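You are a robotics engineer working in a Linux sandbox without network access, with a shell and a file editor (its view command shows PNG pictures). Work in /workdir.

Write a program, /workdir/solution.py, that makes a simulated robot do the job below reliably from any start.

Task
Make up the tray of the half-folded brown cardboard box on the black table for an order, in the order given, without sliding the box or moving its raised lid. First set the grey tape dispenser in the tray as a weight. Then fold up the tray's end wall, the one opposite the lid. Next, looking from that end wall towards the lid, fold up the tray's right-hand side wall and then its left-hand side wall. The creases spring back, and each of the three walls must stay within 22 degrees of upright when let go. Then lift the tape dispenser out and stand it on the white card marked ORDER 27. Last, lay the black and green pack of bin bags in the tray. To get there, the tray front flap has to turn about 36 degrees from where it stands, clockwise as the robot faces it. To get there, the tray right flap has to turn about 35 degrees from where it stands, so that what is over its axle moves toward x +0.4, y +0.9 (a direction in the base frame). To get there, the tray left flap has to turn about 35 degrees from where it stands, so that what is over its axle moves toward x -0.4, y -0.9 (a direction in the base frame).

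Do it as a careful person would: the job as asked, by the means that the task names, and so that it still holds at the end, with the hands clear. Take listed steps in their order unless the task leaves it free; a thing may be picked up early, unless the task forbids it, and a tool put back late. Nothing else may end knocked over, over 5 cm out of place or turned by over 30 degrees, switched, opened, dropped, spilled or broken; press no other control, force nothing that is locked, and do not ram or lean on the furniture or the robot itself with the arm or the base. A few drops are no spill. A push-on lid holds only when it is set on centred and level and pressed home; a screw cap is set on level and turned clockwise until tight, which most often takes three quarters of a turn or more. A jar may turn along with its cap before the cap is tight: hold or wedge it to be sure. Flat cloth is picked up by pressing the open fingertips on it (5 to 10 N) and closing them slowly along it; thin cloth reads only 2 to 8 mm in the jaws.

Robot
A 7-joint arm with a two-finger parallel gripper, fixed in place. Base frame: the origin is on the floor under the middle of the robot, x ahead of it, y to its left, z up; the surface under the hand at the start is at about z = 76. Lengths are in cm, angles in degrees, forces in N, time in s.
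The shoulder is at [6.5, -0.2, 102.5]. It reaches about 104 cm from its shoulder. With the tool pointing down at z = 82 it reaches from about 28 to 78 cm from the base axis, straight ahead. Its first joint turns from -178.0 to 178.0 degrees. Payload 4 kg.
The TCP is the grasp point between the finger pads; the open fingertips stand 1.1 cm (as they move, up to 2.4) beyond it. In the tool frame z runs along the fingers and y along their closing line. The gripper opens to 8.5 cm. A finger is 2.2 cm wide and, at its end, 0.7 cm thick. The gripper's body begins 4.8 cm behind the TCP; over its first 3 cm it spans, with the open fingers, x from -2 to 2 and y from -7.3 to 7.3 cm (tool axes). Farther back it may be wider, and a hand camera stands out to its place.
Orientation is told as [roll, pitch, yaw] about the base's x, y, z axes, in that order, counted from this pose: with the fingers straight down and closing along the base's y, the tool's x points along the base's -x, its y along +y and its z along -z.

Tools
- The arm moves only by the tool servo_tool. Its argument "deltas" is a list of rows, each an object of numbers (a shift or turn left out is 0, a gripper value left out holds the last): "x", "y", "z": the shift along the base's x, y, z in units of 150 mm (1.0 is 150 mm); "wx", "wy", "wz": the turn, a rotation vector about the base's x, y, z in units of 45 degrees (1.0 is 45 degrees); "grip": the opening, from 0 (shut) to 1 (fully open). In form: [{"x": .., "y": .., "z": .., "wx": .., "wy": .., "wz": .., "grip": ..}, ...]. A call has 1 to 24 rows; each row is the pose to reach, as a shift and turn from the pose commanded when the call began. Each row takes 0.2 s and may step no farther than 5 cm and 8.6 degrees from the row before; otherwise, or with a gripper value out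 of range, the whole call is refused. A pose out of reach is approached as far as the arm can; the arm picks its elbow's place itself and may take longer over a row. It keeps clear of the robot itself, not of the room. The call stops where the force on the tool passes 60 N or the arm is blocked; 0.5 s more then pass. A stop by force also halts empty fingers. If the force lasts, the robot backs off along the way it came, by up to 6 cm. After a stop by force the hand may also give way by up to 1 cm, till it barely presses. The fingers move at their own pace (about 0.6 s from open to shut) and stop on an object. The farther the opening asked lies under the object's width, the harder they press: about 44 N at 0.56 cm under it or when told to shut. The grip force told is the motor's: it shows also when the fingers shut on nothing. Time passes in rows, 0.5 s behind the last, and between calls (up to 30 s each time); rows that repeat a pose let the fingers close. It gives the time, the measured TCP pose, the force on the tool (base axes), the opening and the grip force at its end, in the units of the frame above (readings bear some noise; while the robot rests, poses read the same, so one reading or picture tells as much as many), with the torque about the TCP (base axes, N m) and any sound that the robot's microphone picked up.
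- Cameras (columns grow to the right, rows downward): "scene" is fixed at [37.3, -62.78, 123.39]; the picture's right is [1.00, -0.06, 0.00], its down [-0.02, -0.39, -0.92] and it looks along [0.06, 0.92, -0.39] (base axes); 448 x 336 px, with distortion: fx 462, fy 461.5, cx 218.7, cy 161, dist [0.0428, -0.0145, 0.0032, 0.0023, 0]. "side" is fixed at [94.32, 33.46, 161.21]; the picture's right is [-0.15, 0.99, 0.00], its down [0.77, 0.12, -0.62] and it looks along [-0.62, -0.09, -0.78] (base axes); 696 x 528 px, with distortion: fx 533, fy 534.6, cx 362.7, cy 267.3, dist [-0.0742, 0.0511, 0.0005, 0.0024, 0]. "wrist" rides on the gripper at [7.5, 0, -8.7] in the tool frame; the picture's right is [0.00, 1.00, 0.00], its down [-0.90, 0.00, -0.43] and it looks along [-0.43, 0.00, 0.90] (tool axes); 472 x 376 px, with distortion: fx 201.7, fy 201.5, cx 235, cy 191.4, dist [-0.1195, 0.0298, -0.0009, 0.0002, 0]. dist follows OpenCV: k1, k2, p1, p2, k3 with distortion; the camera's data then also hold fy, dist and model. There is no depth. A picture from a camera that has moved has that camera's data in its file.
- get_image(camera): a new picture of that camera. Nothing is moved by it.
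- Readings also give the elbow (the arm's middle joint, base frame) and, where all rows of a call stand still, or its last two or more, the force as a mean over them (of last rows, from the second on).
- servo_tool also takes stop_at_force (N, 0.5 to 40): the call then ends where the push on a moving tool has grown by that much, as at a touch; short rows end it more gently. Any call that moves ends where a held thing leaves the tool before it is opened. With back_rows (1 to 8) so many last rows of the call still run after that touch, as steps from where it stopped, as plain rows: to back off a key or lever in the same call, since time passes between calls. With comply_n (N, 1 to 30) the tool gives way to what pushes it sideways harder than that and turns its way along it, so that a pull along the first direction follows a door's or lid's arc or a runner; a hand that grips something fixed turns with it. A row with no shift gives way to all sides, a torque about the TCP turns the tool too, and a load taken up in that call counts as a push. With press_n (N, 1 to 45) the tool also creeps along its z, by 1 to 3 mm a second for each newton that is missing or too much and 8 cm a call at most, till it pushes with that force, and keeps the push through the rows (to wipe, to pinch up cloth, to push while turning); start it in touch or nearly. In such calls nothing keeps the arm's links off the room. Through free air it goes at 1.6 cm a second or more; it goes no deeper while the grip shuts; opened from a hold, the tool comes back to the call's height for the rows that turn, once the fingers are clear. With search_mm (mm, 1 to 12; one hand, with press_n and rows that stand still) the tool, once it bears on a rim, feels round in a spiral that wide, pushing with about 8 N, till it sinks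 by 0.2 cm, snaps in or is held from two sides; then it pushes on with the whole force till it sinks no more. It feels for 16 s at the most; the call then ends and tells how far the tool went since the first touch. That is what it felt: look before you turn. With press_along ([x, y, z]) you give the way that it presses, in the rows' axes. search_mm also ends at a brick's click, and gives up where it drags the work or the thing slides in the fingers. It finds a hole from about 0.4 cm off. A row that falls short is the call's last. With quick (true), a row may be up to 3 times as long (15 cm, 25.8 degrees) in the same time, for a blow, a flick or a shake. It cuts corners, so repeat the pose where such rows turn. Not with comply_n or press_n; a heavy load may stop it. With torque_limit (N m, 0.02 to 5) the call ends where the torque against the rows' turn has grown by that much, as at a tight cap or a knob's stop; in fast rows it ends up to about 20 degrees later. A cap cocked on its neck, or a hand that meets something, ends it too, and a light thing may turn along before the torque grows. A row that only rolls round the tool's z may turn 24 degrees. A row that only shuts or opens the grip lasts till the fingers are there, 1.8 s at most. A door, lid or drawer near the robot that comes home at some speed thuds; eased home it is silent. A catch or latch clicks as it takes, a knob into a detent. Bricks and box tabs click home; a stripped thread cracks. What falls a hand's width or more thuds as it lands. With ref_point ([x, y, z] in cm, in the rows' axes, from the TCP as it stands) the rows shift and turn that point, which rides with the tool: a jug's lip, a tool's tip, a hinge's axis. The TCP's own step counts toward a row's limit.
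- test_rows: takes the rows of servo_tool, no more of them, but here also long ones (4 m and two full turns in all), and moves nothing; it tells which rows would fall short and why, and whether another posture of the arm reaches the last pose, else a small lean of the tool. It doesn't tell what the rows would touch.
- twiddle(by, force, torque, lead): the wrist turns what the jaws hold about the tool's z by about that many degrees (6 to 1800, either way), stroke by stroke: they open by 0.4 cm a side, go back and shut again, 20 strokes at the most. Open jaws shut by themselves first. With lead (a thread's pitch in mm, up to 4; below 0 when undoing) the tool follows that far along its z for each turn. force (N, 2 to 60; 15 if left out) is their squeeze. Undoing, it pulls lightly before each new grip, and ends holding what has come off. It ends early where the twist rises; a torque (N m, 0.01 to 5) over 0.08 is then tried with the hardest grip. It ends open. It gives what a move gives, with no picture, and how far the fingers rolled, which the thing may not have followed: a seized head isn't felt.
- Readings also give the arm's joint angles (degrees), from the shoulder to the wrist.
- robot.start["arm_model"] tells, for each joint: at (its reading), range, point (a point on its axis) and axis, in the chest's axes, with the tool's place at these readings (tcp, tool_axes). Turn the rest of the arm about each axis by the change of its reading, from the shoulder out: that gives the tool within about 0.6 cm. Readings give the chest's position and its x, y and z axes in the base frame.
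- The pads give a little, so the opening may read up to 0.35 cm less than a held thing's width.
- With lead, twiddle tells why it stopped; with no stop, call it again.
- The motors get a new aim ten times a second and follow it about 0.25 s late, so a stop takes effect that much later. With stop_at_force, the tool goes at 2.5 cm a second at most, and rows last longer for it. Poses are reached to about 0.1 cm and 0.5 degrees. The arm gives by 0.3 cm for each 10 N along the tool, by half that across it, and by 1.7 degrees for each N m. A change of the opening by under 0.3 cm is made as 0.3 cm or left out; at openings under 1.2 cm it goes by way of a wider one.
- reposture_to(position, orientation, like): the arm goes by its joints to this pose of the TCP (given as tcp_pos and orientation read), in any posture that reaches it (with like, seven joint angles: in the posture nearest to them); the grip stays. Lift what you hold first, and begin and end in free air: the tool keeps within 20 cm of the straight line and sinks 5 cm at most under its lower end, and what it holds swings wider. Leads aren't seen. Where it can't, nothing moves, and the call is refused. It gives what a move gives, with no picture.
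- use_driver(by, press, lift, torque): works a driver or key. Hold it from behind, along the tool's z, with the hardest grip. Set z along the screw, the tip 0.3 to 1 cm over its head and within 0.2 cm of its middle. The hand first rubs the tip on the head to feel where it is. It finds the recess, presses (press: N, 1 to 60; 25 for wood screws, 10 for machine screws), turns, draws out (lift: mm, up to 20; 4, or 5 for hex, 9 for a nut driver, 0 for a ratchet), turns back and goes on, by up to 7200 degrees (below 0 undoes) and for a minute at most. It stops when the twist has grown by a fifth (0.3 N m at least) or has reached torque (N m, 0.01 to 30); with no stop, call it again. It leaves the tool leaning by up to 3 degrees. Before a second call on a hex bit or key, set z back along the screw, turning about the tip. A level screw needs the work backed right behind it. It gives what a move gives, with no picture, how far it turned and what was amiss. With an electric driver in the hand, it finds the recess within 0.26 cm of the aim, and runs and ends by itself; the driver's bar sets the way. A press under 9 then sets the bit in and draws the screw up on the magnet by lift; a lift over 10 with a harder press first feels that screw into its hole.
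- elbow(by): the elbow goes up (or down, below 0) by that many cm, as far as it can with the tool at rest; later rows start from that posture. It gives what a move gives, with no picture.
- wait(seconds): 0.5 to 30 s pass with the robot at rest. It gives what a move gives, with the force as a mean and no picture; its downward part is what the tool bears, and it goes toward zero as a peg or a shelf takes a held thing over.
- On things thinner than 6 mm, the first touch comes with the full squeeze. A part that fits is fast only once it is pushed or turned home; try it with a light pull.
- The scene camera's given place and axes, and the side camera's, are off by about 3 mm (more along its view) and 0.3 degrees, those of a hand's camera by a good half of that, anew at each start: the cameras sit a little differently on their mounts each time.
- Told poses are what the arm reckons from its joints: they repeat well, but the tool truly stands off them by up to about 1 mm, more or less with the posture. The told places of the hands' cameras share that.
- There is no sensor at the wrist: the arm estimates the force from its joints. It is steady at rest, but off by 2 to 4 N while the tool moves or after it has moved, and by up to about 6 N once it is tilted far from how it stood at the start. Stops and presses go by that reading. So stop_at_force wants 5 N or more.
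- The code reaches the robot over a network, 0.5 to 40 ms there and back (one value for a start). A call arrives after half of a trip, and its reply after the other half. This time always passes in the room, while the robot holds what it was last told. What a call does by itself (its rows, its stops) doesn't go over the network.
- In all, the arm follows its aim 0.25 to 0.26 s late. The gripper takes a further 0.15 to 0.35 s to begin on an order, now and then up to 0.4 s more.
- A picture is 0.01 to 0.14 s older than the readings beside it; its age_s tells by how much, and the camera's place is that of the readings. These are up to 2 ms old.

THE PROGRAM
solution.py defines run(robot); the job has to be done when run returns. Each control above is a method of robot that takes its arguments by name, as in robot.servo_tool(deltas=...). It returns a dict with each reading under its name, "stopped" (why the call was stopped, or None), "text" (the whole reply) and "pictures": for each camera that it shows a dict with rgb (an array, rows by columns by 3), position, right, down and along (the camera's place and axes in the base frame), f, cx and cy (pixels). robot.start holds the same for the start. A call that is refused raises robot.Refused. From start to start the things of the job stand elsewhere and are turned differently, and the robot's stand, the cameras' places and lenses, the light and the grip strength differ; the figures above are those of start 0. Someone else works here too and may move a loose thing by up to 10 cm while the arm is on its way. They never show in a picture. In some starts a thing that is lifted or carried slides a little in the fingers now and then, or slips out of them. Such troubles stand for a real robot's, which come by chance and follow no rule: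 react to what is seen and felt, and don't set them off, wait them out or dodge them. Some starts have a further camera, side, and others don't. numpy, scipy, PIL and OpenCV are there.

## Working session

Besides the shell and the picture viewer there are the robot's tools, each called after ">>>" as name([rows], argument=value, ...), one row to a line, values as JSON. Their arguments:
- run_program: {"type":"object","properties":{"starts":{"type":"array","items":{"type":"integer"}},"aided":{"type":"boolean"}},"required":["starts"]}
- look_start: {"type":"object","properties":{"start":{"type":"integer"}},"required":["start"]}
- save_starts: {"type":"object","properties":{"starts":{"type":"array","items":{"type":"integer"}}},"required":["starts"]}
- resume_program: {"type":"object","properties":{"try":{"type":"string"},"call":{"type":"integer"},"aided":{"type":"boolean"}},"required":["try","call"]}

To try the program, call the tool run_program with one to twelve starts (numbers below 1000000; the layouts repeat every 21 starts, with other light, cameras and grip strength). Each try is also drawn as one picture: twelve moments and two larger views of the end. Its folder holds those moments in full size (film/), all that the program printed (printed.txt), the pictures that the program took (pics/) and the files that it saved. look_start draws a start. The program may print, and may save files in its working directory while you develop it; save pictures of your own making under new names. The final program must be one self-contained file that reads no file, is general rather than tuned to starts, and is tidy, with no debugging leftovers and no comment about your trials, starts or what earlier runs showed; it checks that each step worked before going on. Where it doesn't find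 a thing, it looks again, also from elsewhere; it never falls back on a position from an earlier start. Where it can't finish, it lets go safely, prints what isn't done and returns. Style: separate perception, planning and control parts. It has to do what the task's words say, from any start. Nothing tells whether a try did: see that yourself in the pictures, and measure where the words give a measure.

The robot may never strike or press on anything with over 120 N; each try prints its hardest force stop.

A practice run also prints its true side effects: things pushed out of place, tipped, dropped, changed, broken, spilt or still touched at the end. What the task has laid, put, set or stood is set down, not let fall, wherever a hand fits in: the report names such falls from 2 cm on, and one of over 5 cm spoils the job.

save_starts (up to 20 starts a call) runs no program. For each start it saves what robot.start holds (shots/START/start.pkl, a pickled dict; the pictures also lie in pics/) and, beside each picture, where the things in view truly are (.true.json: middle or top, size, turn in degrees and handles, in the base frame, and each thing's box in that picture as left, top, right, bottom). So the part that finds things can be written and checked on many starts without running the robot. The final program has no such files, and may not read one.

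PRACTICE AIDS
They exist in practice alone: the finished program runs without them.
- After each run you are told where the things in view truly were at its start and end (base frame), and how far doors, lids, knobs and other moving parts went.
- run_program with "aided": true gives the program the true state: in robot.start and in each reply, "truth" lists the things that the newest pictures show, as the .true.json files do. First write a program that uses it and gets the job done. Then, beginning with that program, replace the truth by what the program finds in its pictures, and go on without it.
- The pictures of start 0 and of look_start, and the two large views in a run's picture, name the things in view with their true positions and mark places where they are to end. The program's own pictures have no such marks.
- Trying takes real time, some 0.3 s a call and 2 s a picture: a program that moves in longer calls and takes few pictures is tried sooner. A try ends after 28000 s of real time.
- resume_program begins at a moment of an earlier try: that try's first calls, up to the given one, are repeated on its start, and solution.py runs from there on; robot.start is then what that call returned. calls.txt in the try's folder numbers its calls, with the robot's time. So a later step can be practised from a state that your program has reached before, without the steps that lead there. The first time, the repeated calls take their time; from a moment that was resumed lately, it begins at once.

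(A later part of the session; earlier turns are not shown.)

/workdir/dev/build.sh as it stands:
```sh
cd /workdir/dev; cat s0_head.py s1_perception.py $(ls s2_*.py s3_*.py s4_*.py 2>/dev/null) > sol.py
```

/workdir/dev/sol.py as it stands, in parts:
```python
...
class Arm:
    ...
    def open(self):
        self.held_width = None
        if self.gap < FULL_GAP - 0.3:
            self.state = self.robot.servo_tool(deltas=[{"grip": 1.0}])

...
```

```bash
cd /workdir; sed -n 80,125p dev/s1_perception.py; cat dev/s3_control.py dev/s4_job.py
```

```text
        return np.where(((z > 1) & (r2 < 3.5))[..., None], pixels, -100).astype(np.float32)

    def pixels_per_cm(self, point):
        return self.focal[0] / np.linalg.norm(point - self.origin)

    def read(self, pixels, blur):
        """The features at a 2-D array of pixels, blurred by so many pixels, and their usability."""
        level = int(round(2 * np.log2(max(blur, 0.5))))
        if level not in self._blurred:
            self._blurred[level] = colour_features(cv2.GaussianBlur(self.rgb, (0, 0), 2 ** (level / 2)),
                                                   self.most_green)
        return (cv2.remap(self._blurred[level], pixels, None, cv2.INTER_LINEAR),
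                cv2.remap(self.usable, pixels, None, cv2.INTER_NEAREST).astype(np.float32))


class Template:
    """How a thing and a rim of ground round it look from one view, as points in its own frame."""

    def __init__(self, view, thing, ground, spacing):
        corners = thing.to_base(thing.shape.corners.reshape(-1, 3))
        middle = (corners.min(axis=0) + corners.max(axis=0)) / 2
        distance = np.linalg.norm(middle - view.origin)
        along = (middle - view.origin) / distance
        right = np.cross(along, view.axes[1])
        right /= np.linalg.norm(right)
        plane = np.array([right, np.cross(along, right)])
        seen = corners - view.origin
        outline = seen @ plane.T * (distance / np.maximum(seen @ along, 0.4 * distance))[:, None]
        rim = max(1, round(1.6 * thing.kind.grain / spacing))
        steps = [np.arange(low - (rim + 0.37) * spacing, high + rim * spacing, spacing)
                 for low, high in zip(outline.min(axis=0), outline.max(axis=0))]
        grid = np.stack(np.meshgrid(*steps), axis=-1)
        rays = along * distance + grid.reshape(-1, 2) @ plane
        length, colours = thing.cast(view.origin, rays)
        hit = np.isfinite(length)
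        near = cv2.dilate(hit.reshape(grid.shape[:2]).astype(np.uint8), np.ones((3, 3), np.uint8), iterations=rim)
        keep = near.ravel() > 0
        length = np.where(hit, length, (thing.position[2] - view.origin[2]) / np.minimum(rays[:, 2], -0.1))
        self.points = thing.to_own(view.origin + rays[keep] * length[keep, None])
        self.features = colour_features(np.where(hit[:, None], colours, ground)[keep], view.most_green)
        self.blur = 0.5 * spacing * view.pixels_per_cm(middle)
        self.view = view

    def scores(self, positions, yaw):
        """The correlation with the picture at each position, less where much is hidden."""
        points = self.points @ turn(UP, yaw).T + positions[:, None]

# =============================================================================
# Control
# =============================================================================

class Arm:
    """The robot's calls, in terms of poses."""

    def __init__(self, robot):
        self.robot, self.state = robot, robot.start
        self.held_width = None

    @property
    def pose(self):
        turned = Rotation.from_euler("xyz", self.state["orientation"], degrees=True)
        return make_pose(self.state["tcp_pos"], *turned.as_euler("ZXY", degrees=True))

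    @property
    def gap(self):
        return self.state["finger_gap"]

    def is_awry(self):
        """Whether the arm has left the posture that the planning reckons with, as when its wrist flips."""
        *_, bend, last = self.state["joint angles"]
        return bend < 0 or abs(last - twist(self.pose)) > 75

    def picture(self):
        return self.robot.get_image(camera="wrist")["pictures"]["wrist"]

    def move(self, goal, step=4.0, force=None):
        """Go straight to a pose by `step` a row. With `force`, end at such a push and return True."""
        start = self.pose
        count = int(max(np.linalg.norm((goal - start)[:3]) / step, np.linalg.norm((goal - start)[3:]) / 7.5)) + 1
        position, axes = start[:3], tool_axes(start)
        for poses in np.array_split(np.linspace(start, goal, count + 1)[1:], (count + 22) // 23):
            turns = Rotation.from_matrix(tool_axes(poses) @ axes.T).as_rotvec(degrees=True)
            rows = [dict(zip(("x", "y", "z", "wx", "wy", "wz"), row))
                    for row in np.c_[(poses[:, :3] - position) / 15, turns / 45].tolist()]
            self.state = self.robot.servo_tool(deltas=rows, **({"stop_at_force": force} if force else {}))
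            self._check_hold()
            if self.state["stopped"]:
                if force:
                    return True
                raise Mishap(f"the arm was stopped: {self.state['stopped']}")
            position, axes = poses[-1, :3], tool_axes(poses[-1])
        if span(goal - self.pose) > 1.5:
            raise Mishap("the arm fell short of its aim")
        return False

    def feel(self, goal, force):
        """Go slowly towards a pose; True if something is in the way.

        The force reading wanders, so a touch only counts when it comes twice at one place.
        """
        touched = None
        while self.move(goal, 0.5, force):
            if touched is not None and span(self.pose - touched) < 0.6:
                return True
            touched = self.pose
        return False

    def unwind(self, goal):
        """Go by the joints to a pose in free air, into the posture with the elbow up; False if there is no way."""
        like = [float(angle) for angle in (arm_bearing(goal), 10, 0, 80, 0, 70, twist(goal))]
        angles = Rotation.from_euler("ZXY", goal[3:], degrees=True).as_euler("xyz", degrees=True)
        try:
            self.state = self.robot.reposture_to(position=goal[:3].tolist(), orientation=angles.tolist(), like=like)
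        except self.robot.Refused:
            return False
        return True

    def shut(self):
        self.state = self.robot.servo_tool(deltas=[{"grip": 0.0}])

    def open(self):
        self.held_width = None
        if self.gap < FULL_GAP - 0.3:
            self.state = self.robot.servo_tool(deltas=[{"grip": 1.0}])

    def grasp(self, width):
        self.shut()
        if abs(self.gap - width) > 0.8:
            raise Mishap("the fingers did not close on the thing")
        self.held_width = self.gap

    def _check_hold(self):
        if self.held_width and (self.gap < self.held_width - 1.0 or "left the tool" in (self.state["stopped"] or "")):
            self.held_width = None
            raise Mishap("the thing slipped out of the fingers")


# =============================================================================
# The job
# =============================================================================

SWEEPS = ((60, 25, -10), (70, 40, 5, -35))     # bearings from which to look over the table
ALLOWED = (68.0, 112.0)     # the walls' angles up from flat, as the task asks
UPRIGHT = (74.0, 106.0)     # the same with room for error
# An end wall that is past upright jams its corner tabs against the side walls as these come up.
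RESTS = ((82.0, 89.0), UPRIGHT, UPRIGHT)
FLATTENED = 20.0            # taken as the angle of a wall whose rim does not show above the tray
MOST_SLIDE = 3.8            # by which a thing can sink in the fingers and still be held
TRIES = 8


class Job:
    def __init__(self, robot):
        self.arm = Arm(robot)
        self.things = {}
        self.homes = {}     # where each thing was first seen
        self.clutter = Room()
        self.casts = []
        self.load = None    # while a thing is held: that thing as it stood, and the access to it

    # ---- Moving ----

    def room(self, but=None):
        return Room([thing for kind, thing in self.things.items() if kind is not but])

    def straighten(self):
        """Rise, swerving if need be, and bring the arm into the posture with the elbow up."""
        pose = self.arm.pose
        ends = shifted(pose, max(SURVEY_Z - pose[2], 0) * UP + square_grid(12, 4))
        self.arm.move(self.room().best_leg(pose, ends, hand_spheres(FULL_GAP))[0])
        bearings = sorted(SWEEPS[0], key=lambda bearing: abs(bearing - arm_bearing(pose)))
        if not any(self.arm.unwind(survey_pose(bearing)) for bearing in bearings):
            raise Mishap("the arm cannot be brought into its working posture")

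    def travel(self, goal):
        if self.load:
            thing, access = self.load
            path = plan_path(self.room(thing.kind), self.arm.pose, goal, loaded_spheres(thing, access.hold), 3.0)
        else:
            if self.arm.is_awry():
                self.straighten()
            path = plan_path(self.room(), self.arm.pose, goal, hand_spheres(self.arm.gap), 0.0)
        for pose in path:
            self.arm.move(pose)

    def advance(self, goal):
        if self.arm.feel(goal, 8.0):
            raise Mishap("the hand met something")

    def release(self):
        """Open the hand, and take the load to stand under it."""
        if self.load:
            thing = self.carried()
            self.things[thing.kind] = replace(thing, position=on_table(thing.position))
            self.load = None
        self.arm.open()

    def set_down(self, access):
        """Lower the load till it stands, let it go and draw back."""
        self.arm.feel(shifted(access.hold, -1.0 * UP), 6.0)
        if self.arm.pose[2] > access.hold[2] + MOST_SLIDE:
            raise Mishap("something is under the load")
        self.release()
        self.arm.move(access.near, 1.5)
        self.arm.move(access.hover, 2.5)

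    def put_back(self):
        """Set the load down where it was taken from or, failing that, on what is under it."""
        access = self.load[1]
        try:
            self.arm.move(shifted(self.arm.pose, max(access.lifted[2] - self.arm.pose[2], 0) * UP), 1.5)
            self.travel(access.lifted)
            self.set_down(access)
        except Mishap:
            low = shifted(self.arm.pose, (access.hold[2] - 1.0 - self.arm.pose[2]) * UP)
            if self.arm.held_width and not self.arm.feel(low, 6.0):
                raise

    def let_go(self):
        """Put back whatever is held, open the hand and lift it clear."""
        if self.load and self.arm.held_width:
            self.put_back()
        self.release()
        pose = self.arm.pose
        ends = shifted(pose, max(TABLE_Z + 13 - pose[2], 2.0) * UP + np.arange(-4, 5, 2)[:, None] * heading(pose[3]))
        room = Room([self.things[BOX]] if BOX in self.things else [])
        self.arm.feel(room.best_leg(pose, ends, hand_spheres(FULL_GAP))[0], 15.0)

    # ---- Looking ----

    def carried(self):
        """Where the load is now, or where it would stand under the hand."""
        thing, access = self.load
        pose = self.arm.pose
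        turned = pose[3] - access.hold[3]
        position = pose[:3] + turn(UP, turned) @ (thing.position - access.hold[:3])
        return replace(thing, position=position, yaw=thing.yaw + turned)

    def view(self):
        picture = self.arm.picture()
        self.casts.append(colour_cast(picture))
        return View(picture, np.median(self.casts, axis=0), self.arm.gap)

    def known(self):
        return {**self.things, self.load[0].kind: self.carried()} if self.load else self.things

    def look(self, kind, view=None, radius=14.0):
        """Look for a thing round its last place; how far it has shifted, or None if it is not seen."""
        last = self.things[kind]
        thing = find(view or self.view(), kind, self.known(), last.position, radius)
        if not is_match(thing, last):
            return None
        self.things[kind] = thing
        return thing.shift_from(last)

    def sweep(self, kinds, bearings):
        """Look over the whole table from high up, and note the things of these kinds."""
        views = []
        for bearing in sorted(bearings, reverse=bool(arm_bearing(self.arm.pose) > np.mean(bearings))):
            self.travel(survey_pose(bearing))
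            views.append((self.view(), SHOULDER + 60 * heading(bearing)))
        for kind in kinds:
            found = [find(view, kind, self.things, middle, 42.0) for view, middle in views]
            found = list(filter(is_match, found))
            if found:
                self.things[kind] = likeliest(found, self.things.get(BOX))
                self.homes.setdefault(kind, self.things[kind].position)
        if PACK in kinds and PACK in self.things:
            outline = find_clutter([view for view, _ in views], self.things, self.things[PACK].position)
            self.clutter = Room(outline=outline)

    def home_in(self, kind, viewpoint):
        """Look at a thing from the pose `viewpoint()`, anew after each shift; whether it was seen to stay."""
        for _ in range(3):
            self.travel(viewpoint())
            shift = self.look(kind)
            if shift is None or shift < 3.0:
                return shift is not None
        return False

    def locate(self, kind):
        """Place a thing exactly from close by, after looking all over for it if need be."""
        def viewpoint():
            return plan_view(self.room(), self.arm.pose, self.things[kind])

        for bearings in (None, *SWEEPS):
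            if bearings:
                self.sweep([kind], bearings)
            if kind in self.things and self.home_in(kind, viewpoint):
                return
        raise Failure(f"the {kind.name} was not found")

    def is_in_place(self, kind, onto):
        self.travel(plan_view(self.room(), self.arm.pose, self.things[onto]))
        view = self.view()
        seen = self.look(kind, view) is not None
        self.look(onto, view)
        return seen and lies_well(self.things[kind], self.things[onto])

    def measure_walls(self, *moved):
        """Look at the box after these walls may have moved, and give the walls' angles."""
        for _ in range(3):
            last = self.things[BOX]
            self.travel(plan_view(self.room(), self.arm.pose, last))
            view = self.view().without(self.things[DISPENSER], self.things.get(PACK))
            box = find_box(view, self.things, last.position, 14.0, [WALLS[index] for index in moved])
            if is_match(box, last):
                touched = [index in moved or angle not in HALF_FOLDED for index, angle in enumerate(box.angles)]
                angles = [wall_angle(view, box, wall) or FLATTENED for wall in WALLS]
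                self.things[BOX] = box.with_angles(np.where(touched, angles, box.angles))
                return self.things[BOX].angles
            self.locate(BOX)
        raise Failure("the tray's walls cannot be made out")

    def walls_outside(self, low, high):
        return [index for index, angle in enumerate(self.measure_walls(0)) if not low <= angle <= high]

    # ---- Steps ----

    def survey(self):
        self.arm.open()
        self.straighten()
        self.sweep((BOX, CARD, DISPENSER, PACK), SWEEPS[0])

    def pick(self, kind, onto):
        """Go down to a thing, looking at each stage whether it is still there, and lift it."""
        def plan():
            return plan_picking(self.room(kind), self.clutter, self.arm.pose,
                                self.things[kind], self.homes[kind], self.things[onto])

        def confirm(sideways, lengthways):
            """From so close the thing's ends go out of view, so a shift along it has to be greater to count."""
            last = self.things[kind]
            shift = self.look(kind)
            if shift is not None and shift < lengthways:
                self.things[kind] = self.things[kind].abreast_of(last)
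                shift = self.things[kind].shift_from(last)
            if shift is None or shift > sideways:
                raise Mishap(f"the {kind.name} is not where it was")

        if not self.home_in(kind, lambda: plan().hover):
            raise Mishap(f"the {kind.name} is not where it was")
        self.advance(plan().near)
        confirm(1.8, 3.5)
        thing, access = self.things[kind], plan()
        self.advance(access.near)
        self.advance(access.hold)
        confirm(2.0, 5.0)
        self.arm.grasp(kind.size[1])
        self.load = (thing, access)
        self.arm.move(access.lifted, 1.5)
        return access

    def place(self, kind, onto):
        """Carry the load over its destination, see that this is still there, and set the load down."""
        thing, pick = self.load
        for _ in range(3):
            access = plan_placing(self.room(kind), thing, pick.hold, self.things[onto])
            if access.room < TOUCHING:
                break
            self.travel(access.lifted)
            shift = self.look(onto)
            if shift is None and onto is BOX:
                break
            if shift is None or shift < 1.5:
                self.set_down(access)
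                return
        raise Mishap(f"the {kind.name} cannot be set down on the {onto.name}")

    def transfer(self, kind, onto):
        lost = kind not in self.things
        for _ in range(TRIES):
            try:
                self.locate(onto)
                if lost:
                    self.locate(kind)
                lost = True
                access = self.pick(kind, onto)
                if access.is_low:
                    self.set_down(plan_access(self.room(kind), self.carried(), shifted(access.lifted, -SKIM)))
                    continue
                self.place(kind, onto)
                if self.is_in_place(kind, onto):
                    return
            except Mishap as mishap:
                print(f"Trying again: {mishap}.")
                self.let_go()
        raise Failure(f"the {kind.name} could not be put in its place")

    def roll_back(self):
        """Take hold of the pack where it lies and turn it about its axis, towards lying print up."""
        over, hold, *way, away = plan_righting(self.room(PACK), self.arm.pose, self.things[PACK], self.things[BOX])
        self.travel(over)
        self.advance(hold)
        self.arm.grasp(PACK.size[1])
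        for pose in way:
            self.arm.move(pose, 1.0)
        self.arm.open()
        self.arm.move(away, 1.5)

    def right_pack(self):
        """See that the pack lies in the tray the right way up; after a fall it may have rolled over."""
        for _ in range(TRIES):
            if abs(self.things[PACK].shape.roll) < 20:
                return
            try:
                self.roll_back()
            except Mishap as mishap:
                print(f"Trying again: {mishap}.")
                self.let_go()
            if not self.is_in_place(PACK, BOX):
                self.transfer(PACK, BOX)
        raise Failure("the pack of bin bags stays on its side")

    def push_wall(self, index, rest):
        """Push a wall past the angle `rest` by as much as it springs back."""
        box = self.things[BOX]
        over, behind, *way = plan_push(self.room(), self.arm.pose, box, index, rest)
        self.travel(over)
        self.arm.shut()
        self.advance(behind)
        self.things[BOX] = box.with_angles([*box.angles[:index], rest, *box.angles[index + 1:]])
        for pose in way:
            self.arm.move(pose, 1.0)
        self.arm.open()

    def fold(self, index):
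        """Fold a wall till it rests upright, each push putting right what the last one missed."""
        low, high = RESTS[index]
        aim = (low + high) / 2
        rest = aim - 1.5
        for _ in range(TRIES):
            before = self.things[BOX]
            try:
                if before.angles[index] < LOW_WALL:
                    self.push_wall(index, LOW_WALL + 2.0)
                self.push_wall(index, rest)
            except Mishap as mishap:
                print(f"Trying again: {mishap}.")
                self.let_go()
            angle = self.measure_walls(0, index)[index]
            if low <= angle <= high:
                return
            fell_short = LOW_WALL + 10 < angle < low and self.things[BOX].shift_from(before) < 1.0
            rest = min(rest + aim - angle, aim + 8.0) if fell_short else aim
        raise Failure(f"the {WALLS[index].name} does not stay upright")

    def mend_walls(self, low, high):
        """Fold again any wall that has been pushed back."""
        for index in self.walls_outside(low, high):
            self.fold(index)

    def take_weight_out(self):
        """Stand the dispenser on the card. If it knocked a wall down, it first has to be the weight again."""
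        for _ in range(3):
            self.transfer(DISPENSER, CARD)
            if not self.walls_outside(*ALLOWED):
                return
            print("Trying again: a wall has been knocked down.")
            self.transfer(DISPENSER, BOX)
            self.mend_walls(*UPRIGHT)
        raise Failure("the walls do not stay up without the weight")

    def withdraw(self):
        self.let_go()
        self.travel(survey_pose(np.clip(arm_bearing(self.arm.pose), min(SWEEPS[0]), max(SWEEPS[0]))))

    def steps(self):
        return [("find the things", self.survey),
                ("set the tape dispenser in the tray", partial(self.transfer, DISPENSER, BOX)),
                ("fold up the end wall", partial(self.fold, 0)),
                ("fold up the right-hand wall", partial(self.fold, 1)),
                ("fold up the left-hand wall", partial(self.fold, 2)),
                ("see that all three walls stay up", partial(self.mend_walls, *UPRIGHT)),
                ("stand the tape dispenser on the order card", self.take_weight_out),
                ("lay the pack of bin bags in the tray", partial(self.transfer, PACK, BOX)),
                ("see that the pack lies the right way up", self.right_pack),
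                ("see that the walls are still up", partial(self.mend_walls, *ALLOWED))]


def run(robot):
    job = Job(robot)
    steps = job.steps()
    try:
        while steps:
            steps[0][1]()
            steps.pop(0)
    except (Failure, Mishap, robot.Refused) as trouble:
        print(f"Stopped, because {trouble}.")
    try:
        job.withdraw()
    except (Mishap, robot.Refused) as trouble:
        print(f"The hand could not be taken clear, because {trouble}.")
    print("Not done: " + "; ".join(name for name, _ in steps) + "." if steps else "Done.")
```

```bash
cd /workdir; cat dev/s2_planning.py; ls runs/040_start168/pics runs/040_start168/film
```

```text
# =============================================================================
# Planning
# =============================================================================
# A pose of the tool is an array [x, y, z, yaw, roll, lean]. With all three angles
# at zero the fingers point straight down and close along the base's y. Lean tips
# the hand about its closing line and roll about the length of what it holds, so
# a held thing stays level while only the yaw changes.

FINGERS_DOWN = np.diag([-1.0, 1.0, -1.0])
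SHOULDER = np.array([6.0, 0.0, 102.5])
HAND_LENGTH = 30.9          # from the wrist's centre to the TCP
ARM_LENGTH = 73.3           # from the shoulder to the wrist's centre, stretched
TWIST_LIMIT = 170.0         # of the last joint, either way
FULL_GAP = 8.5
SHUT_TIP = 2.4              # how far the shut fingertips stand beyond the TCP
FINGER_HALF = 1.05          # from between the shut fingers to the middle of a wall that they touch
WRIST_CAMERA = np.array([7.5, 0.0, -8.7])
SIGHT_LINE = np.array([-0.28, 0.0, 0.96])   # in which the wrist camera sees most, in tool axes

SURVEY_Z = 114.0
GRASP_HEIGHT = 3.0
CARRY_HEIGHT = 9.0          # of a carried thing's underside
LIFTS = CARRY_HEIGHT * UP + square_grid(3, 1.5)
SKIM = 1.0 * UP             # the lift of a thing that is drawn aside
PUSH_HEIGHT = 4.2           # of the fingertips on a wall
SPRING_BACK = 17.5          # of a crease that is let go
LOW_WALL = 50.0             # under this angle a wall's rim may be too low for upright fingers
CLEAR = 2.0                 # the room to keep round the hand where there is a choice
TOUCHING = -0.5             # the room at which the hand would touch, as its spheres are generous
CLUTTER_HEIGHT = 40.0
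LEANS = (0, 8, -8, 15, -15, 22, -22, 30, -30)
ROLLS = (0, 12, -12, 24, -24)
OFF_MIDDLE = (0, -3, 3, -5.5, 5.5, -6.5, 6.5)     # where along its length a thing may be gripped


def tool_axes(poses):
    return Rotation.from_euler("ZXY", poses[..., 3:], degrees=True).as_matrix() @ FINGERS_DOWN


def wrist_from_shoulder(poses):
    return poses[..., :3] - HAND_LENGTH * tool_axes(poses)[..., 2] - SHOULDER


def arm_bearing(poses):
    wrist = wrist_from_shoulder(poses)
    return np.degrees(np.arctan2(wrist[..., 1], wrist[..., 0]))


def twist(poses):
    """About where the last joint stands with the elbow up."""
    return poses[..., 3] - arm_bearing(poses) + 180.0


def make_pose(position, yaw, roll=0.0, lean=0.0):
    """A pose whose yaw is so counted that no way to it leads over the last joint's end stop."""
    pose = np.array([*position, yaw, roll, lean], float)
    pose[3] += wrap(twist(pose)) - twist(pose)
    return pose


def pose_with(tool_point, point, yaw, roll=0.0, lean=0.0):
    """The pose that brings a point of the tool to a point in the room."""
    return make_pose(point - tool_axes(np.array([*point, yaw, roll, lean])) @ tool_point, yaw, roll, lean)


def shifted(pose, offsets):
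    """The pose moved by one offset, or by each of several."""
    offsets = np.asarray(offsets, float)
    return pose + np.concatenate([offsets, np.zeros_like(offsets)], axis=-1)


def reachable(poses, reserve=1.0):
    wrist = wrist_from_shoulder(poses)
    return ((np.linalg.norm(wrist, axis=-1) < ARM_LENGTH - reserve)
            & (np.linalg.norm(wrist[..., :2], axis=-1) > 20 + reserve)
            & (np.abs(twist(poses)) < TWIST_LIMIT - 12 * reserve))


def outreach(poses):
    return np.linalg.norm(poses[..., :2] - SHOULDER[:2], axis=-1)


def span(steps):
    """About how far the hand's outer parts move in steps from pose to pose."""
    return np.linalg.norm(steps * (1, 1, 1, 0.15, 0.4, 0.4), axis=-1)


def hand_spheres(gap):
    """Rows [x, y, z, radius], in tool axes, that cover the hand at this opening."""
    opened = gap / FULL_GAP
    tip = SHUT_TIP - 1.3 * opened ** 2
    spheres = [(8.3, 0, -9.8, 2.6), (5, 0, -12, 2.2), (-5, 0, -9.3, 2.3), (0, 0, -12, 4.3), (0, 0, -15, 4.3)]
    spheres += [(0, 0, z, 4.8) for z in (-19, -23, -27, -31)]
    for side in (-1, 1):
        spheres += [(0, side * (gap / 2 + 0.3), tip - 1.0, 1.0), (0, side * (gap / 2 + 0.7), tip - 3.0, 1.3),
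                    (0, side * (3.0 + 2.4 * opened), -4.0, 1.7), (0, side * (4.3 + 0.9 * opened), -6.3, 2.1),
                    (0, side * 2.5, -8, 2.7), (5.6, side * 2.8, -16.5, 2.2)]
    return np.array(spheres, float)


def loaded_spheres(thing, hold):
    """The spheres of the hand, and of a thing that it grips in the pose `hold`."""
    length, width, height = thing.kind.size
    points = [(x, y, z) for x in np.linspace(-length / 2, length / 2, 9)
              for y in (-width / 2, 0, width / 2) for z in (0, height / 2)]
    points = (thing.to_base(points) - hold[:3]) @ tool_axes(hold)
    return np.vstack([hand_spheres(width), np.c_[points, np.full(len(points), 0.3)]])


class Room:
    """What the hand has to keep clear of: things, but for their flat parts, and the outline of tall clutter."""

    def __init__(self, things=(), outline=()):
        clouds = [thing.to_base(thing.shape.cloud[thing.shape.cloud[:, 2] > 1.0]) for thing in things]
        clouds += [np.linspace(foot, foot + CLUTTER_HEIGHT * UP, 40) for foot in outline]
        self.tree = cKDTree(np.vstack([SHOULDER] + clouds))

    def clearance(self, poses, spheres):
        """The least room round the spheres in each pose, counted up to a little over CLEAR."""
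        flat = poses.reshape(-1, 6)
        centres = flat[:, None, :3] + spheres[:, :3] @ tool_axes(flat).transpose(0, 2, 1)
        distances = self.tree.query(centres, distance_upper_bound=8.0)[0] - spheres[:, 3]
        return np.minimum(distances.min(axis=1), CLEAR + 1.0).reshape(poses.shape[:-1])

    def best_leg(self, start, ends, spheres):
        """Of straight legs from a pose, the roomiest short one: its end and its least room."""
        room = self.clearance(np.linspace(start, ends, 7), spheres)
        merit = room.mean(axis=0) - 0.08 * span(ends - ends.mean(axis=0)) - 100 * ~reachable(ends)
        best = merit.argmax()
        return ends[best], room[:, best].min() if reachable(ends[best]) else -np.inf


def plan_path(room, start, goal, spheres, rise_cost):
    """The corners of a clear way to a pose: straight if that will do, else with the least detour.

    Detours away from the robot count as long, for little is known of what stands there.
    """
    first, last = room.clearance(np.array([start, goal]), spheres)
    offsets = np.vstack([square_grid(24, 4) + rise * UP for rise in (0, 4, 10, 18, 26)])
    paths = np.vstack([np.stack(np.broadcast_arrays(start, shifted(start + a * (goal - start), offsets),
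                                                    shifted(start + b * (goal - start), offsets), goal), axis=1)
                       for a, b in ((0.5, 0.5), (0.25, 0.75), (0, 0.5), (0.5, 1), (0, 1))])
    costs = (span(np.diff(paths, axis=1)).sum(axis=1) + rise_cost * np.tile(offsets[:, 2], 5)
             + 3 * outreach(paths).max(axis=1))
    for path in itertools.chain([np.array([start, goal])], paths[costs.argsort()]):
        poses = np.vstack([np.linspace(a, b, int(span(b - a) / 1.2) + 2) for a, b in zip(path, path[1:])])
        needed = np.minimum(np.minimum(first + 0.2 * span(poses - start), last + 0.2 * span(poses - goal)), CLEAR)
        if reachable(poses, 0.0).all() and (room.clearance(poses, spheres) > needed - 0.3).all():
            return [b for a, b in zip(path, path[1:]) if span(b - a) > 0.01]
    raise Mishap("there is no clear way for the hand")


def survey_pose(bearing):
    """High over the lid and near the robot, with the camera looking down and outwards."""
    return make_pose((*(SHOULDER + 42 * heading(bearing))[:2], SURVEY_Z), bearing + 180, lean=20)


def plan_view(room, now, thing):
    """A pose from which the wrist camera sees a thing well; the box, from over its tray."""
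    distance, yaw_step = (31, 180) if thing.kind is BOX else (36, 20)
    poses = np.array([pose_with(WRIST_CAMERA + distance * SIGHT_LINE, thing.position, yaw, lean=lean)
                      for yaw in thing.yaw + np.arange(0, 360, yaw_step) for lean in LEANS])
    costs = 0.5 * np.abs(poses[:, 5]) - 10 * room.clearance(poses, hand_spheres(FULL_GAP))
    if thing.kind is BOX:
        costs += 0.2 * np.abs(wrap(poses[:, 3] - thing.yaw))
    else:
        costs += 0.03 * np.abs(poses[:, 3] - now[3]) + 2 * np.maximum(outreach(poses) - 50, 0)
    costs[~reachable(poses)] = np.inf
    if np.isinf(costs.min()):
        raise Mishap(f"the {thing.kind.name} is out of reach")
    return poses[costs.argmin()]


@dataclass(frozen=True, eq=False)
class Access:
    """The way to a thing where it stands: open by `hover` and `near` to `hold`, loaded from there to `lifted`."""
    hover: np.ndarray
    near: np.ndarray
    hold: np.ndarray
    lifted: np.ndarray
    room: float

    @property
    def is_low(self):
        """Whether the thing is only drawn aside, close over the table."""
        return self.lifted[2] - self.hold[2] < CARRY_HEIGHT / 2


def plan_access(room, thing, hold, lifts=LIFTS):
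    if not reachable(hold):
        return Access(hold, hold, hold, hold, -np.inf)
    back, hand = -tool_axes(hold)[:, 2], hand_spheres(FULL_GAP)
    over_top = back / back[2] * (thing.kind.size[2] + 2.0 - GRASP_HEIGHT)
    near, low = room.best_leg(hold, shifted(hold, over_top + np.arange(-4, 5, 2)[:, None] * heading(hold[3])), hand)
    hover, high = room.best_leg(near, shifted(near, 8 * back + square_grid(4, 2)), hand)
    lifted, loaded = room.best_leg(hold, shifted(hold, lifts), loaded_spheres(thing, hold))
    return Access(hover, near, hold, lifted, min(low, high, loaded + 1.0))


def access_cost(access, now):
    if access.room < TOUCHING:
        return np.inf
    return 0.01 * abs(access.hold[3] - now[3]) + 3 * max(CLEAR - access.room, 0.0) + 10 * max(0.8 - access.room, 0.0)


def destination(thing, onto):
    """The thing as it is to stand: in line with the card or the tray, and about in its middle.

    The long pack goes a little towards the tray's open end, away from the end wall.
    """
    place = onto.to_base((0.8 if thing.kind is PACK else 0.0, 0.0, 0.0))
    return replace(thing, position=on_table(place) + TRAY_FLOOR * UP, yaw=onto.yaw)


def plan_placing(room, thing, hold, onto):
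    """The access to a thing's destination for a hand that grips it in the pose `hold`."""
    accesses = []
    for half_turn in (0, 180):
        placed = replace(destination(thing, onto), yaw=onto.yaw + half_turn)
        pose = make_pose(placed.to_base(thing.to_own(hold[:3])), hold[3] + placed.yaw - thing.yaw, *hold[4:])
        accesses.append(plan_access(room, placed, pose))
    return min(accesses, key=lambda access: access_cost(access, hold))


def grasps(thing, home):
    """The ways to take a thing, as (cost, pose, offsets to choose its lift from), the plainest first.

    The pack, being round and light, may be taken askew and off its middle. Held like that the
    dispenser would swing down, so it is sooner drawn back to `home`, the free place that it came from.
    """
    rolls, weight = (ROLLS, 0.3) if thing.kind is PACK else ((0,), 2.0)
    homewards = on_table(home) - on_table(thing.position)
    options = []
    for half_turn, lean, roll, along in itertools.product((0, 180), (*LEANS, 38, -38), rolls, OFF_MIDDLE):
        short = GRASP_HEIGHT - PACK_AXIS + 0.03 * abs(roll)     # keeps the lower finger off the ground
        hold = pose_with(short * UP, thing.to_base((along, 0, PACK_AXIS)), thing.yaw + half_turn, roll, lean)
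        cost = 0.1 * abs(lean) + 3 * (abs(lean) > 30) + 0.2 * abs(roll)
        options.append((cost + weight * along ** 2, hold, LIFTS))
        if 2.5 < np.linalg.norm(homewards) < 12:
            options.append((cost + 4 + 0.05 * along ** 2, hold, (homewards + SKIM)[None]))
    return sorted(options, key=lambda option: option[0])


def plan_picking(room, clutter, now, thing, home, onto):
    """The access to a thing, in a grasp in which it can also be set down on `onto` or be drawn to `home`.

    The clutter is only roughly known, so it weighs against a grasp but rules none out.
    """
    best, least, hand = None, np.inf, hand_spheres(FULL_GAP)
    for cost, hold, lifts in grasps(thing, home):
        if cost >= least:
            break
        cost += 4 * max(1.0 - clutter.clearance(hold, hand), 0.0)
        if cost >= least or room.clearance(hold, hand) < TOUCHING:
            continue
        pick = plan_access(room, thing, hold, lifts)
        cost += access_cost(pick, now)
        if cost < least and not pick.is_low:
            cost += access_cost(plan_placing(room, thing, hold, onto), hold)
        if cost < least:
            best, least = pick, cost
    if not best:
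        raise Mishap(f"there is no room or reach to move the {thing.kind.name}")
    return best


def push_stations(angle, rest):
    """How shut fingers push a wall that stands at `angle` so that it springs back to `rest`.

    Gives their slant and their tips' places (out from the crease, up), from over the wall on.
    Inwards they rise with the wall's rim, which would catch on them if it had to slide up;
    a wall that lies low is first scooped up from under its rim.
    """
    past = rest + (SPRING_BACK if rest > angle else -SPRING_BACK)
    reached = PUSH_HEIGHT / np.tan(np.radians(past))
    if angle < LOW_WALL:
        slant, way = 40, [(8.0, 0.9), (4.6, 0.8), (3.8, 2.2), (reached + 0.5, PUSH_HEIGHT - 0.5)]
    elif rest > angle:
        slant, way = 0, [(FINGER_HALF + 5.0, PUSH_HEIGHT - 2.4), (FINGER_HALF + 1.0, PUSH_HEIGHT),
                         (reached + FINGER_HALF, PUSH_HEIGHT)]
    else:
        slant, way = 0, [(-4.0, PUSH_HEIGHT), (reached - FINGER_HALF, PUSH_HEIGHT)]
    start = way[0][0]
    return slant, [(start, 12.0), *way, (start, PUSH_HEIGHT), (start, 12.0)]


def plan_push(room, now, box, index, rest):
    """The poses in which the shut fingers push a wall, to leave it at the angle `rest`, and draw back."""
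    wall, hand = WALLS[index], hand_spheres(0.0)
    bearing = box.yaw + wall.bearing
    slant, stations = push_stations(box.angles[index], rest)
    options = []
    for side, lean, along in itertools.product((-1, 1), LEANS, (0, -2.5, 2.5, -5.5, 5.5)):
        foot = on_table(box.position) + wall.crease * heading(bearing) + along * heading(bearing + 90)
        poses = np.array([pose_with(SHUT_TIP * UP, foot + out * heading(bearing) + up * UP,
                                    bearing + 90 * side, slant * side, lean) for out, up in stations])
        if reachable(poses).all():
            least = min(room.clearance(poses, hand[hand[:, 2] < -3]).min(), room.clearance(poses[1], hand) + 1, CLEAR)
            options.append((0.1 * abs(lean) + 0.4 * abs(along) + 0.01 * abs(poses[0, 3] - now[3]) - 3 * least, poses))
    if not options:
        raise Mishap(f"the {wall.name} is out of reach")
    return min(options, key=lambda option: option[0])[1]


def plan_righting(room, now, pack, box):
    """The poses in which the hand comes down on a rolled pack, turns it back about its axis and leaves.

    While no print shows, its ends can't be told apart; it is then always turned the same way in the tray.
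    """
    if pack.shape.roll > 80 and abs(wrap(pack.yaw - box.yaw)) > 90:
        pack = replace(pack, yaw=pack.yaw + 180)
    axis = pack.position + PACK_AXIS * UP
    options = []
    for half_turn, first, last in itertools.product((0, 180), ROLLS, ROLLS):
        stations = [(11.0, first, 0.0), (1.0, first, 0.0), (1.0, first, 0.4), (1.0, (first + last) / 2, 0.4),
                    (1.0, last, 0.4), (1.0, last, 0.1), (11.0, last, 0.1)]
        poses = np.array([pose_with(back * UP, axis + rise * UP, pack.yaw + half_turn, roll)
                          for back, roll, rise in stations])
        if reachable(poses).all() and room.clearance(poses, hand_spheres(FULL_GAP)).min() > 0.5:
            left = pack.shape.roll + (first - last if half_turn else last - first)
            options.append((abs(left) + 0.1 * abs(first + last) + 0.01 * abs(poses[0, 3] - now[3]), poses))
    if not options:
        raise Mishap("there is no room to turn the pack")
    return min(options, key=lambda option: option[0])[1]


def lies_well(thing, onto):
    """Whether a thing is on the middle of the card, or wholly on the tray's floor."""
    if onto.kind is CARD:
        return bool(np.all(np.abs(onto.to_own(thing.position)[:2]) < (2.5, 1.5)))
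    spare = 2.0 if thing.kind is DISPENSER else -0.5
    return bool(np.all(np.abs(onto.to_own(thing.footprint())[:, :2]) < np.array(BOX.size[:2]) / 2 - spare))

runs/040_start168/film:
00_0s.png
01_41s.png
02_65s.png
03_86s.png
04_105s.png
05_134s.png
06_163s.png
07_209s.png
08_250s.png
09_297s.png
10_370s.png
11_431s.png

runs/040_start168/pics:
000_scene.json
000_scene.png
000_side.json
000_side.png
000_wrist.json
000_wrist.png
005_wrist.json
005_wrist.png
007_wrist.json
007_wrist.png
010_wrist.json
010_wrist.png
013_wrist.json
013_wrist.png
018_wrist.json
018_wrist.png
021_wrist.json
021_wrist.png
024_wrist.json
024_wrist.png
032_wrist.json
032_wrist.png
043_wrist.json
043_wrist.png
056_wrist.json
056_wrist.png
069_wrist.json
069_wrist.png
081_wrist.json
081_wrist.png
084_wrist.json
084_wrist.png
086_wrist.json
086_wrist.png
088_wrist.json
088_wrist.png
091_wrist.json
091_wrist.png
094_wrist.json
094_wrist.png
099_wrist.json
099_wrist.png
107_wrist.json
107_wrist.png
109_wrist.json
109_wrist.png
111_wrist.json
111_wrist.png
114_wrist.json
114_wrist.png
116_wrist.json
116_wrist.png
119_wrist.json
119_wrist.png
127_wrist.json
127_wrist.png
130_wrist.json
130_wrist.png
132_wrist.json
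132_wrist.png
134_wrist.json
134_wrist.png
137_wrist.json
137_wrist.png
140_wrist.json
140_wrist.png
144_wrist.json
144_wrist.png
146_wrist.json
146_wrist.png
148_wrist.json
148_wrist.png
151_wrist.json
151_wrist.png
154_wrist.json
154_wrist.png
158_wrist.json
158_wrist.png
160_wrist.json
160_wrist.png
162_wrist.json
162_wrist.png
164_wrist.json
164_wrist.png
167_wrist.json
167_wrist.png
170_wrist.json
170_wrist.png
173_wrist.json
173_wrist.png
176_wrist.json
176_wrist.png
178_wrist.json
178_wrist.png
180_wrist.json
180_wrist.png
182_wrist.json
182_wrist.png
186_wrist.json
186_wrist.png
189_wrist.json
189_wrist.png
191_wrist.json
191_wrist.png
193_wrist.json
193_wrist.png
196_wrist.json
196_wrist.png
198_wrist.json
198_wrist.png
201_wrist.json
201_wrist.png
205_wrist.json
205_wrist.png
207_wrist.json
207_wrist.png
209_wrist.json
209_wrist.png
211_wrist.json
211_wrist.png
213_wrist.json
213_wrist.png
217_wrist.json
217_wrist.png
220_wrist.json
220_wrist.png
222_wrist.json
222_wrist.png
224_wrist.json
224_wrist.png
226_wrist.json
226_wrist.png
229_wrist.json
229_wrist.png
232_wrist.json
232_wrist.png
```

View /workdir/runs/040_start168/film.png

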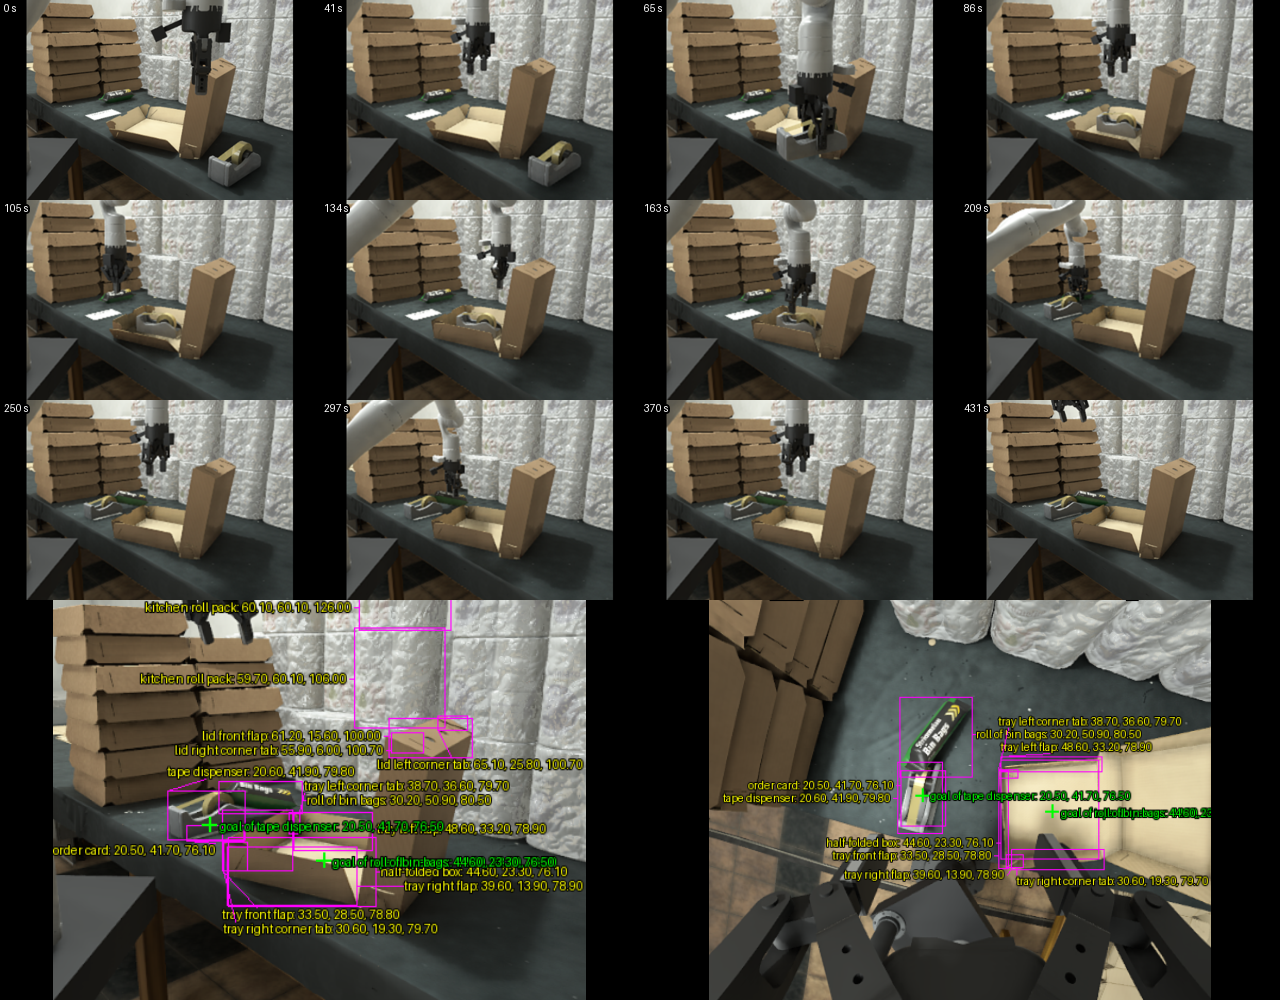

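```bash
cd /workdir; cat dev/rp.py; cat dev/mk.sh; cat dev/dbg*.py 2>/dev/null | head -120; python3 - <<'E'
from PIL import Image
import glob
n=['119','127','130','132','134','137','140','144']
ims=[Image.open(f'runs/040_start168/pics/{k}_wrist.png') for k in n]
W,H=ims[0].size
s=Image.new('RGB',(W*4,H*2))
for i,im in enumerate(ims): s.paste(im,((i%4)*W,(i//4)*H))
s.save('view/m168.png')
E
```

```text
from sol import *
import json,glob,sys
from PIL import Image
def pic(run,n):
    j=json.load(open(f'/workdir/runs/{run}/pics/{n}_wrist.json')); j['rgb']=np.array(Image.open(f'/workdir/runs/{run}/pics/{n}_wrist.png').convert('RGB')); return j
def cast(run): return np.median([colour_cast(pic(run,f[-14:-11][-3:] if f[-14]!='/' else f[-13:-10])) for f in glob.glob(f'/workdir/runs/{run}/pics/*_wrist.png') for f in [f+'n']],axis=0)
if __name__=='__main__':
    run='038_start146'; c=cast(run)
    mk=lambda k,x,y,yaw:Thing(k,k.shapes[0],np.array([x,y,76.]),yaw)
    K={BOX:mk(BOX,55.1,26.8,-25),CARD:mk(CARD,31.1,45.3,45),DISPENSER:mk(DISPENSER,30.9,45.1,-135),PACK:mk(PACK,33.3,65.7,45)}
    T=K[PACK]
    for n in ('114','117','120','126','128','130','133','136'):
        v=View(pic(run,n),c,8.5); th=find(v,PACK,K,K[PACK].position,14.)
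        print(n,round(th.score,2),T.to_own(th.position).round(1),round(th.yaw),th.shape.roll)
        if n not in('120','136'): K[PACK]=th
# mk.sh dbg|final
cd /workdir/dev; ./build.sh
if [ "$1" = dbg ]; then cat sol.py dbg.py > ../solution.py; else cp sol.py ../solution.py; fi
if [ -n "$2" ]; then sed -i "s/^_ONLY=None/_ONLY=$2/" ../solution.py; fi


# ---- development wrapper (never part of the final program) ----
import pickle as _pk, time as _tm
_NAMES={BOX:'half-folded box',CARD:'order card',DISPENSER:'tape dispenser',PACK:'roll of bin bags'}
class _Rob:
    def __init__(s,r):
        s.r=r; s.start=r.start; s.Refused=r.Refused; s.truth={}; s.st=r.start; s.n=0; s.log=open('log.txt','w'); s.pos={}; s.calls=0; s.take(r.start)
    def say(s,*a): print('[%5.1f #%d]'%(s.st.get('t',0),s.calls),*a,file=s.log,flush=True)
    def take(s,st):
        if 'tcp_pos' in st: s.st=st
        for t in st.get('truth') or []: s.truth[t['name']]=t
        job=_J[0] if _J else None
        for k,n in _NAMES.items():
            t=s.truth.get(n)
            if not t: continue
            c=np.array(t['centre']); o=s.pos.get(n); held=job and job.load and job.load[0].kind is k
            if held:
                p=job.arm.pose.copy(); p[:3]=s.st['tcp_pos']; rel=(c-p[:3])@turn(UP,s.st['orientation'][2]); o=s.pos.get('rel')
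                if o is None or np.linalg.norm(rel-o[0])>0.3 or abs(t['tilt']-o[1])>2: s.say('INHAND',n[:6],rel.round(1),'tilt',t['tilt'],'gap',s.st['finger_gap'],'at',c); s.pos['rel']=(rel,t['tilt'])
            elif o is not None and np.linalg.norm(c-o)>(0.15 if k is BOX else 0.5): s.say('MOVED',n[:6],o,'->',c,t['yaw'],t['tilt'],'tcp',s.st['tcp_pos'])
            if held or n not in s.pos or np.linalg.norm(c-s.pos[n])>(0.15 if k is BOX else 0.5): s.pos[n]=c
        if not(job and job.load): s.pos.pop('rel',None)
        return st
    def __getattr__(s,name):
        def f(**kw):
            st=getattr(s.r,name)(**kw); s.calls+=1; s.take(st)
            if name=='get_image':
                s.n+=1; job=_J[0]
                _pk.dump({'pic':st['pictures'][kw['camera']],'truth':dict(s.truth),'tcp':s.st['tcp_pos'],'ori':s.st['orientation'],'gap':s.st['finger_gap'],'t':s.st['t'],
                          'known':{k.name:(t.position,t.yaw,t.angles,k.shapes.index(t.shape) if t.shape in k.shapes else 0) for k,t in job.known().items()}},open('p%02d.pkl'%s.n,'wb'))
            elif st.get('stopped'): s.say('stop',st['stopped'][:70],st['tcp_pos'],'F',st['wrist_force'])
            return st
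        return f
_J=[]
_find,_find_box,_run,_move=find,find_box,run,Arm.move
def _report(kind,th,dt):
    r=_J[0].arm.robot; t=r.truth.get(_NAMES[kind]); e=''
    if th and t:
        d=(th.position-np.array(t['centre']))@turn(UP,t['yaw']); e='err %.1f %.1f %.0f'%(d[0],d[1],wrap(th.yaw-t['yaw'],kind.period))+(' roll %d tilt %d'%(th.shape.roll,t['tilt']) if kind is PACK else '')
    r.say('p%02d'%r.n,kind.name[:9],'%.2f'%th.score if th else None,e or (th and (th.position.round(1),round(th.yaw))),'h %.0f'%(r.st['tcp_pos'][2]-76),'%.1fs'%dt)
def find(view,kind,*a):
    t=_tm.process_time(); th=_find(view,kind,*a)
    if kind is not BOX: _report(kind,th,_tm.process_time()-t)
    return th
def find_box(*a):
    t=_tm.process_time(); th=_find_box(*a); _report(BOX,th,_tm.process_time()-t); return th
def _mv(s,goal,step=4.0,force=None):
    try: return _move(s,goal,step,force)
    finally: s.robot.say('  mv',np.round(goal,1).tolist(),step,force or '',*(['flaps',[s.robot.truth.get('tray %s'%w,{}).get('now') for w in ('front flap','right flap','left flap','right corner tab','left corner tab')],'at',((np.array(s.state['tcp_pos'])-s.robot.truth['half-folded box']['centre'])@turn(UP,s.robot.truth['half-folded box']['yaw'])).round(1),s.state['wrist_force']] if s.gap<1 else ['j',np.round(s.state['joint angles']).astype(int).tolist()]))
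Arm.move=_mv
_mw=Job.measure_walls
def _mw2(s,*i):
    a=_mw(s,*i); r=s.arm.robot; r.say("WALL",i,[float(x) for x in a],[r.truth.get('tray %s flap'%w,{}).get('now') for w in ('front','right','left')]); return a
Job.measure_walls=_mw2
_init=Job.__init__
def _init2(s,robot): _init(s,robot); _J.append(s)
Job.__init__=_init2
_ONLY=None
_steps=Job.steps
def _steps2(s):
    st=_steps(s)
    if not _ONLY: return st
    def walls():
        T=s.arm.robot.truth; s.things[BOX]=s.things[BOX].with_angles([80.,88.,88.]) if _ONLY[0]>4 else s.things[BOX]
    return [st[0],('walls',walls)]+[st[i] for i in _ONLY]
Job.steps=_steps2
def run(robot):
    _run(_Rob(robot))
```

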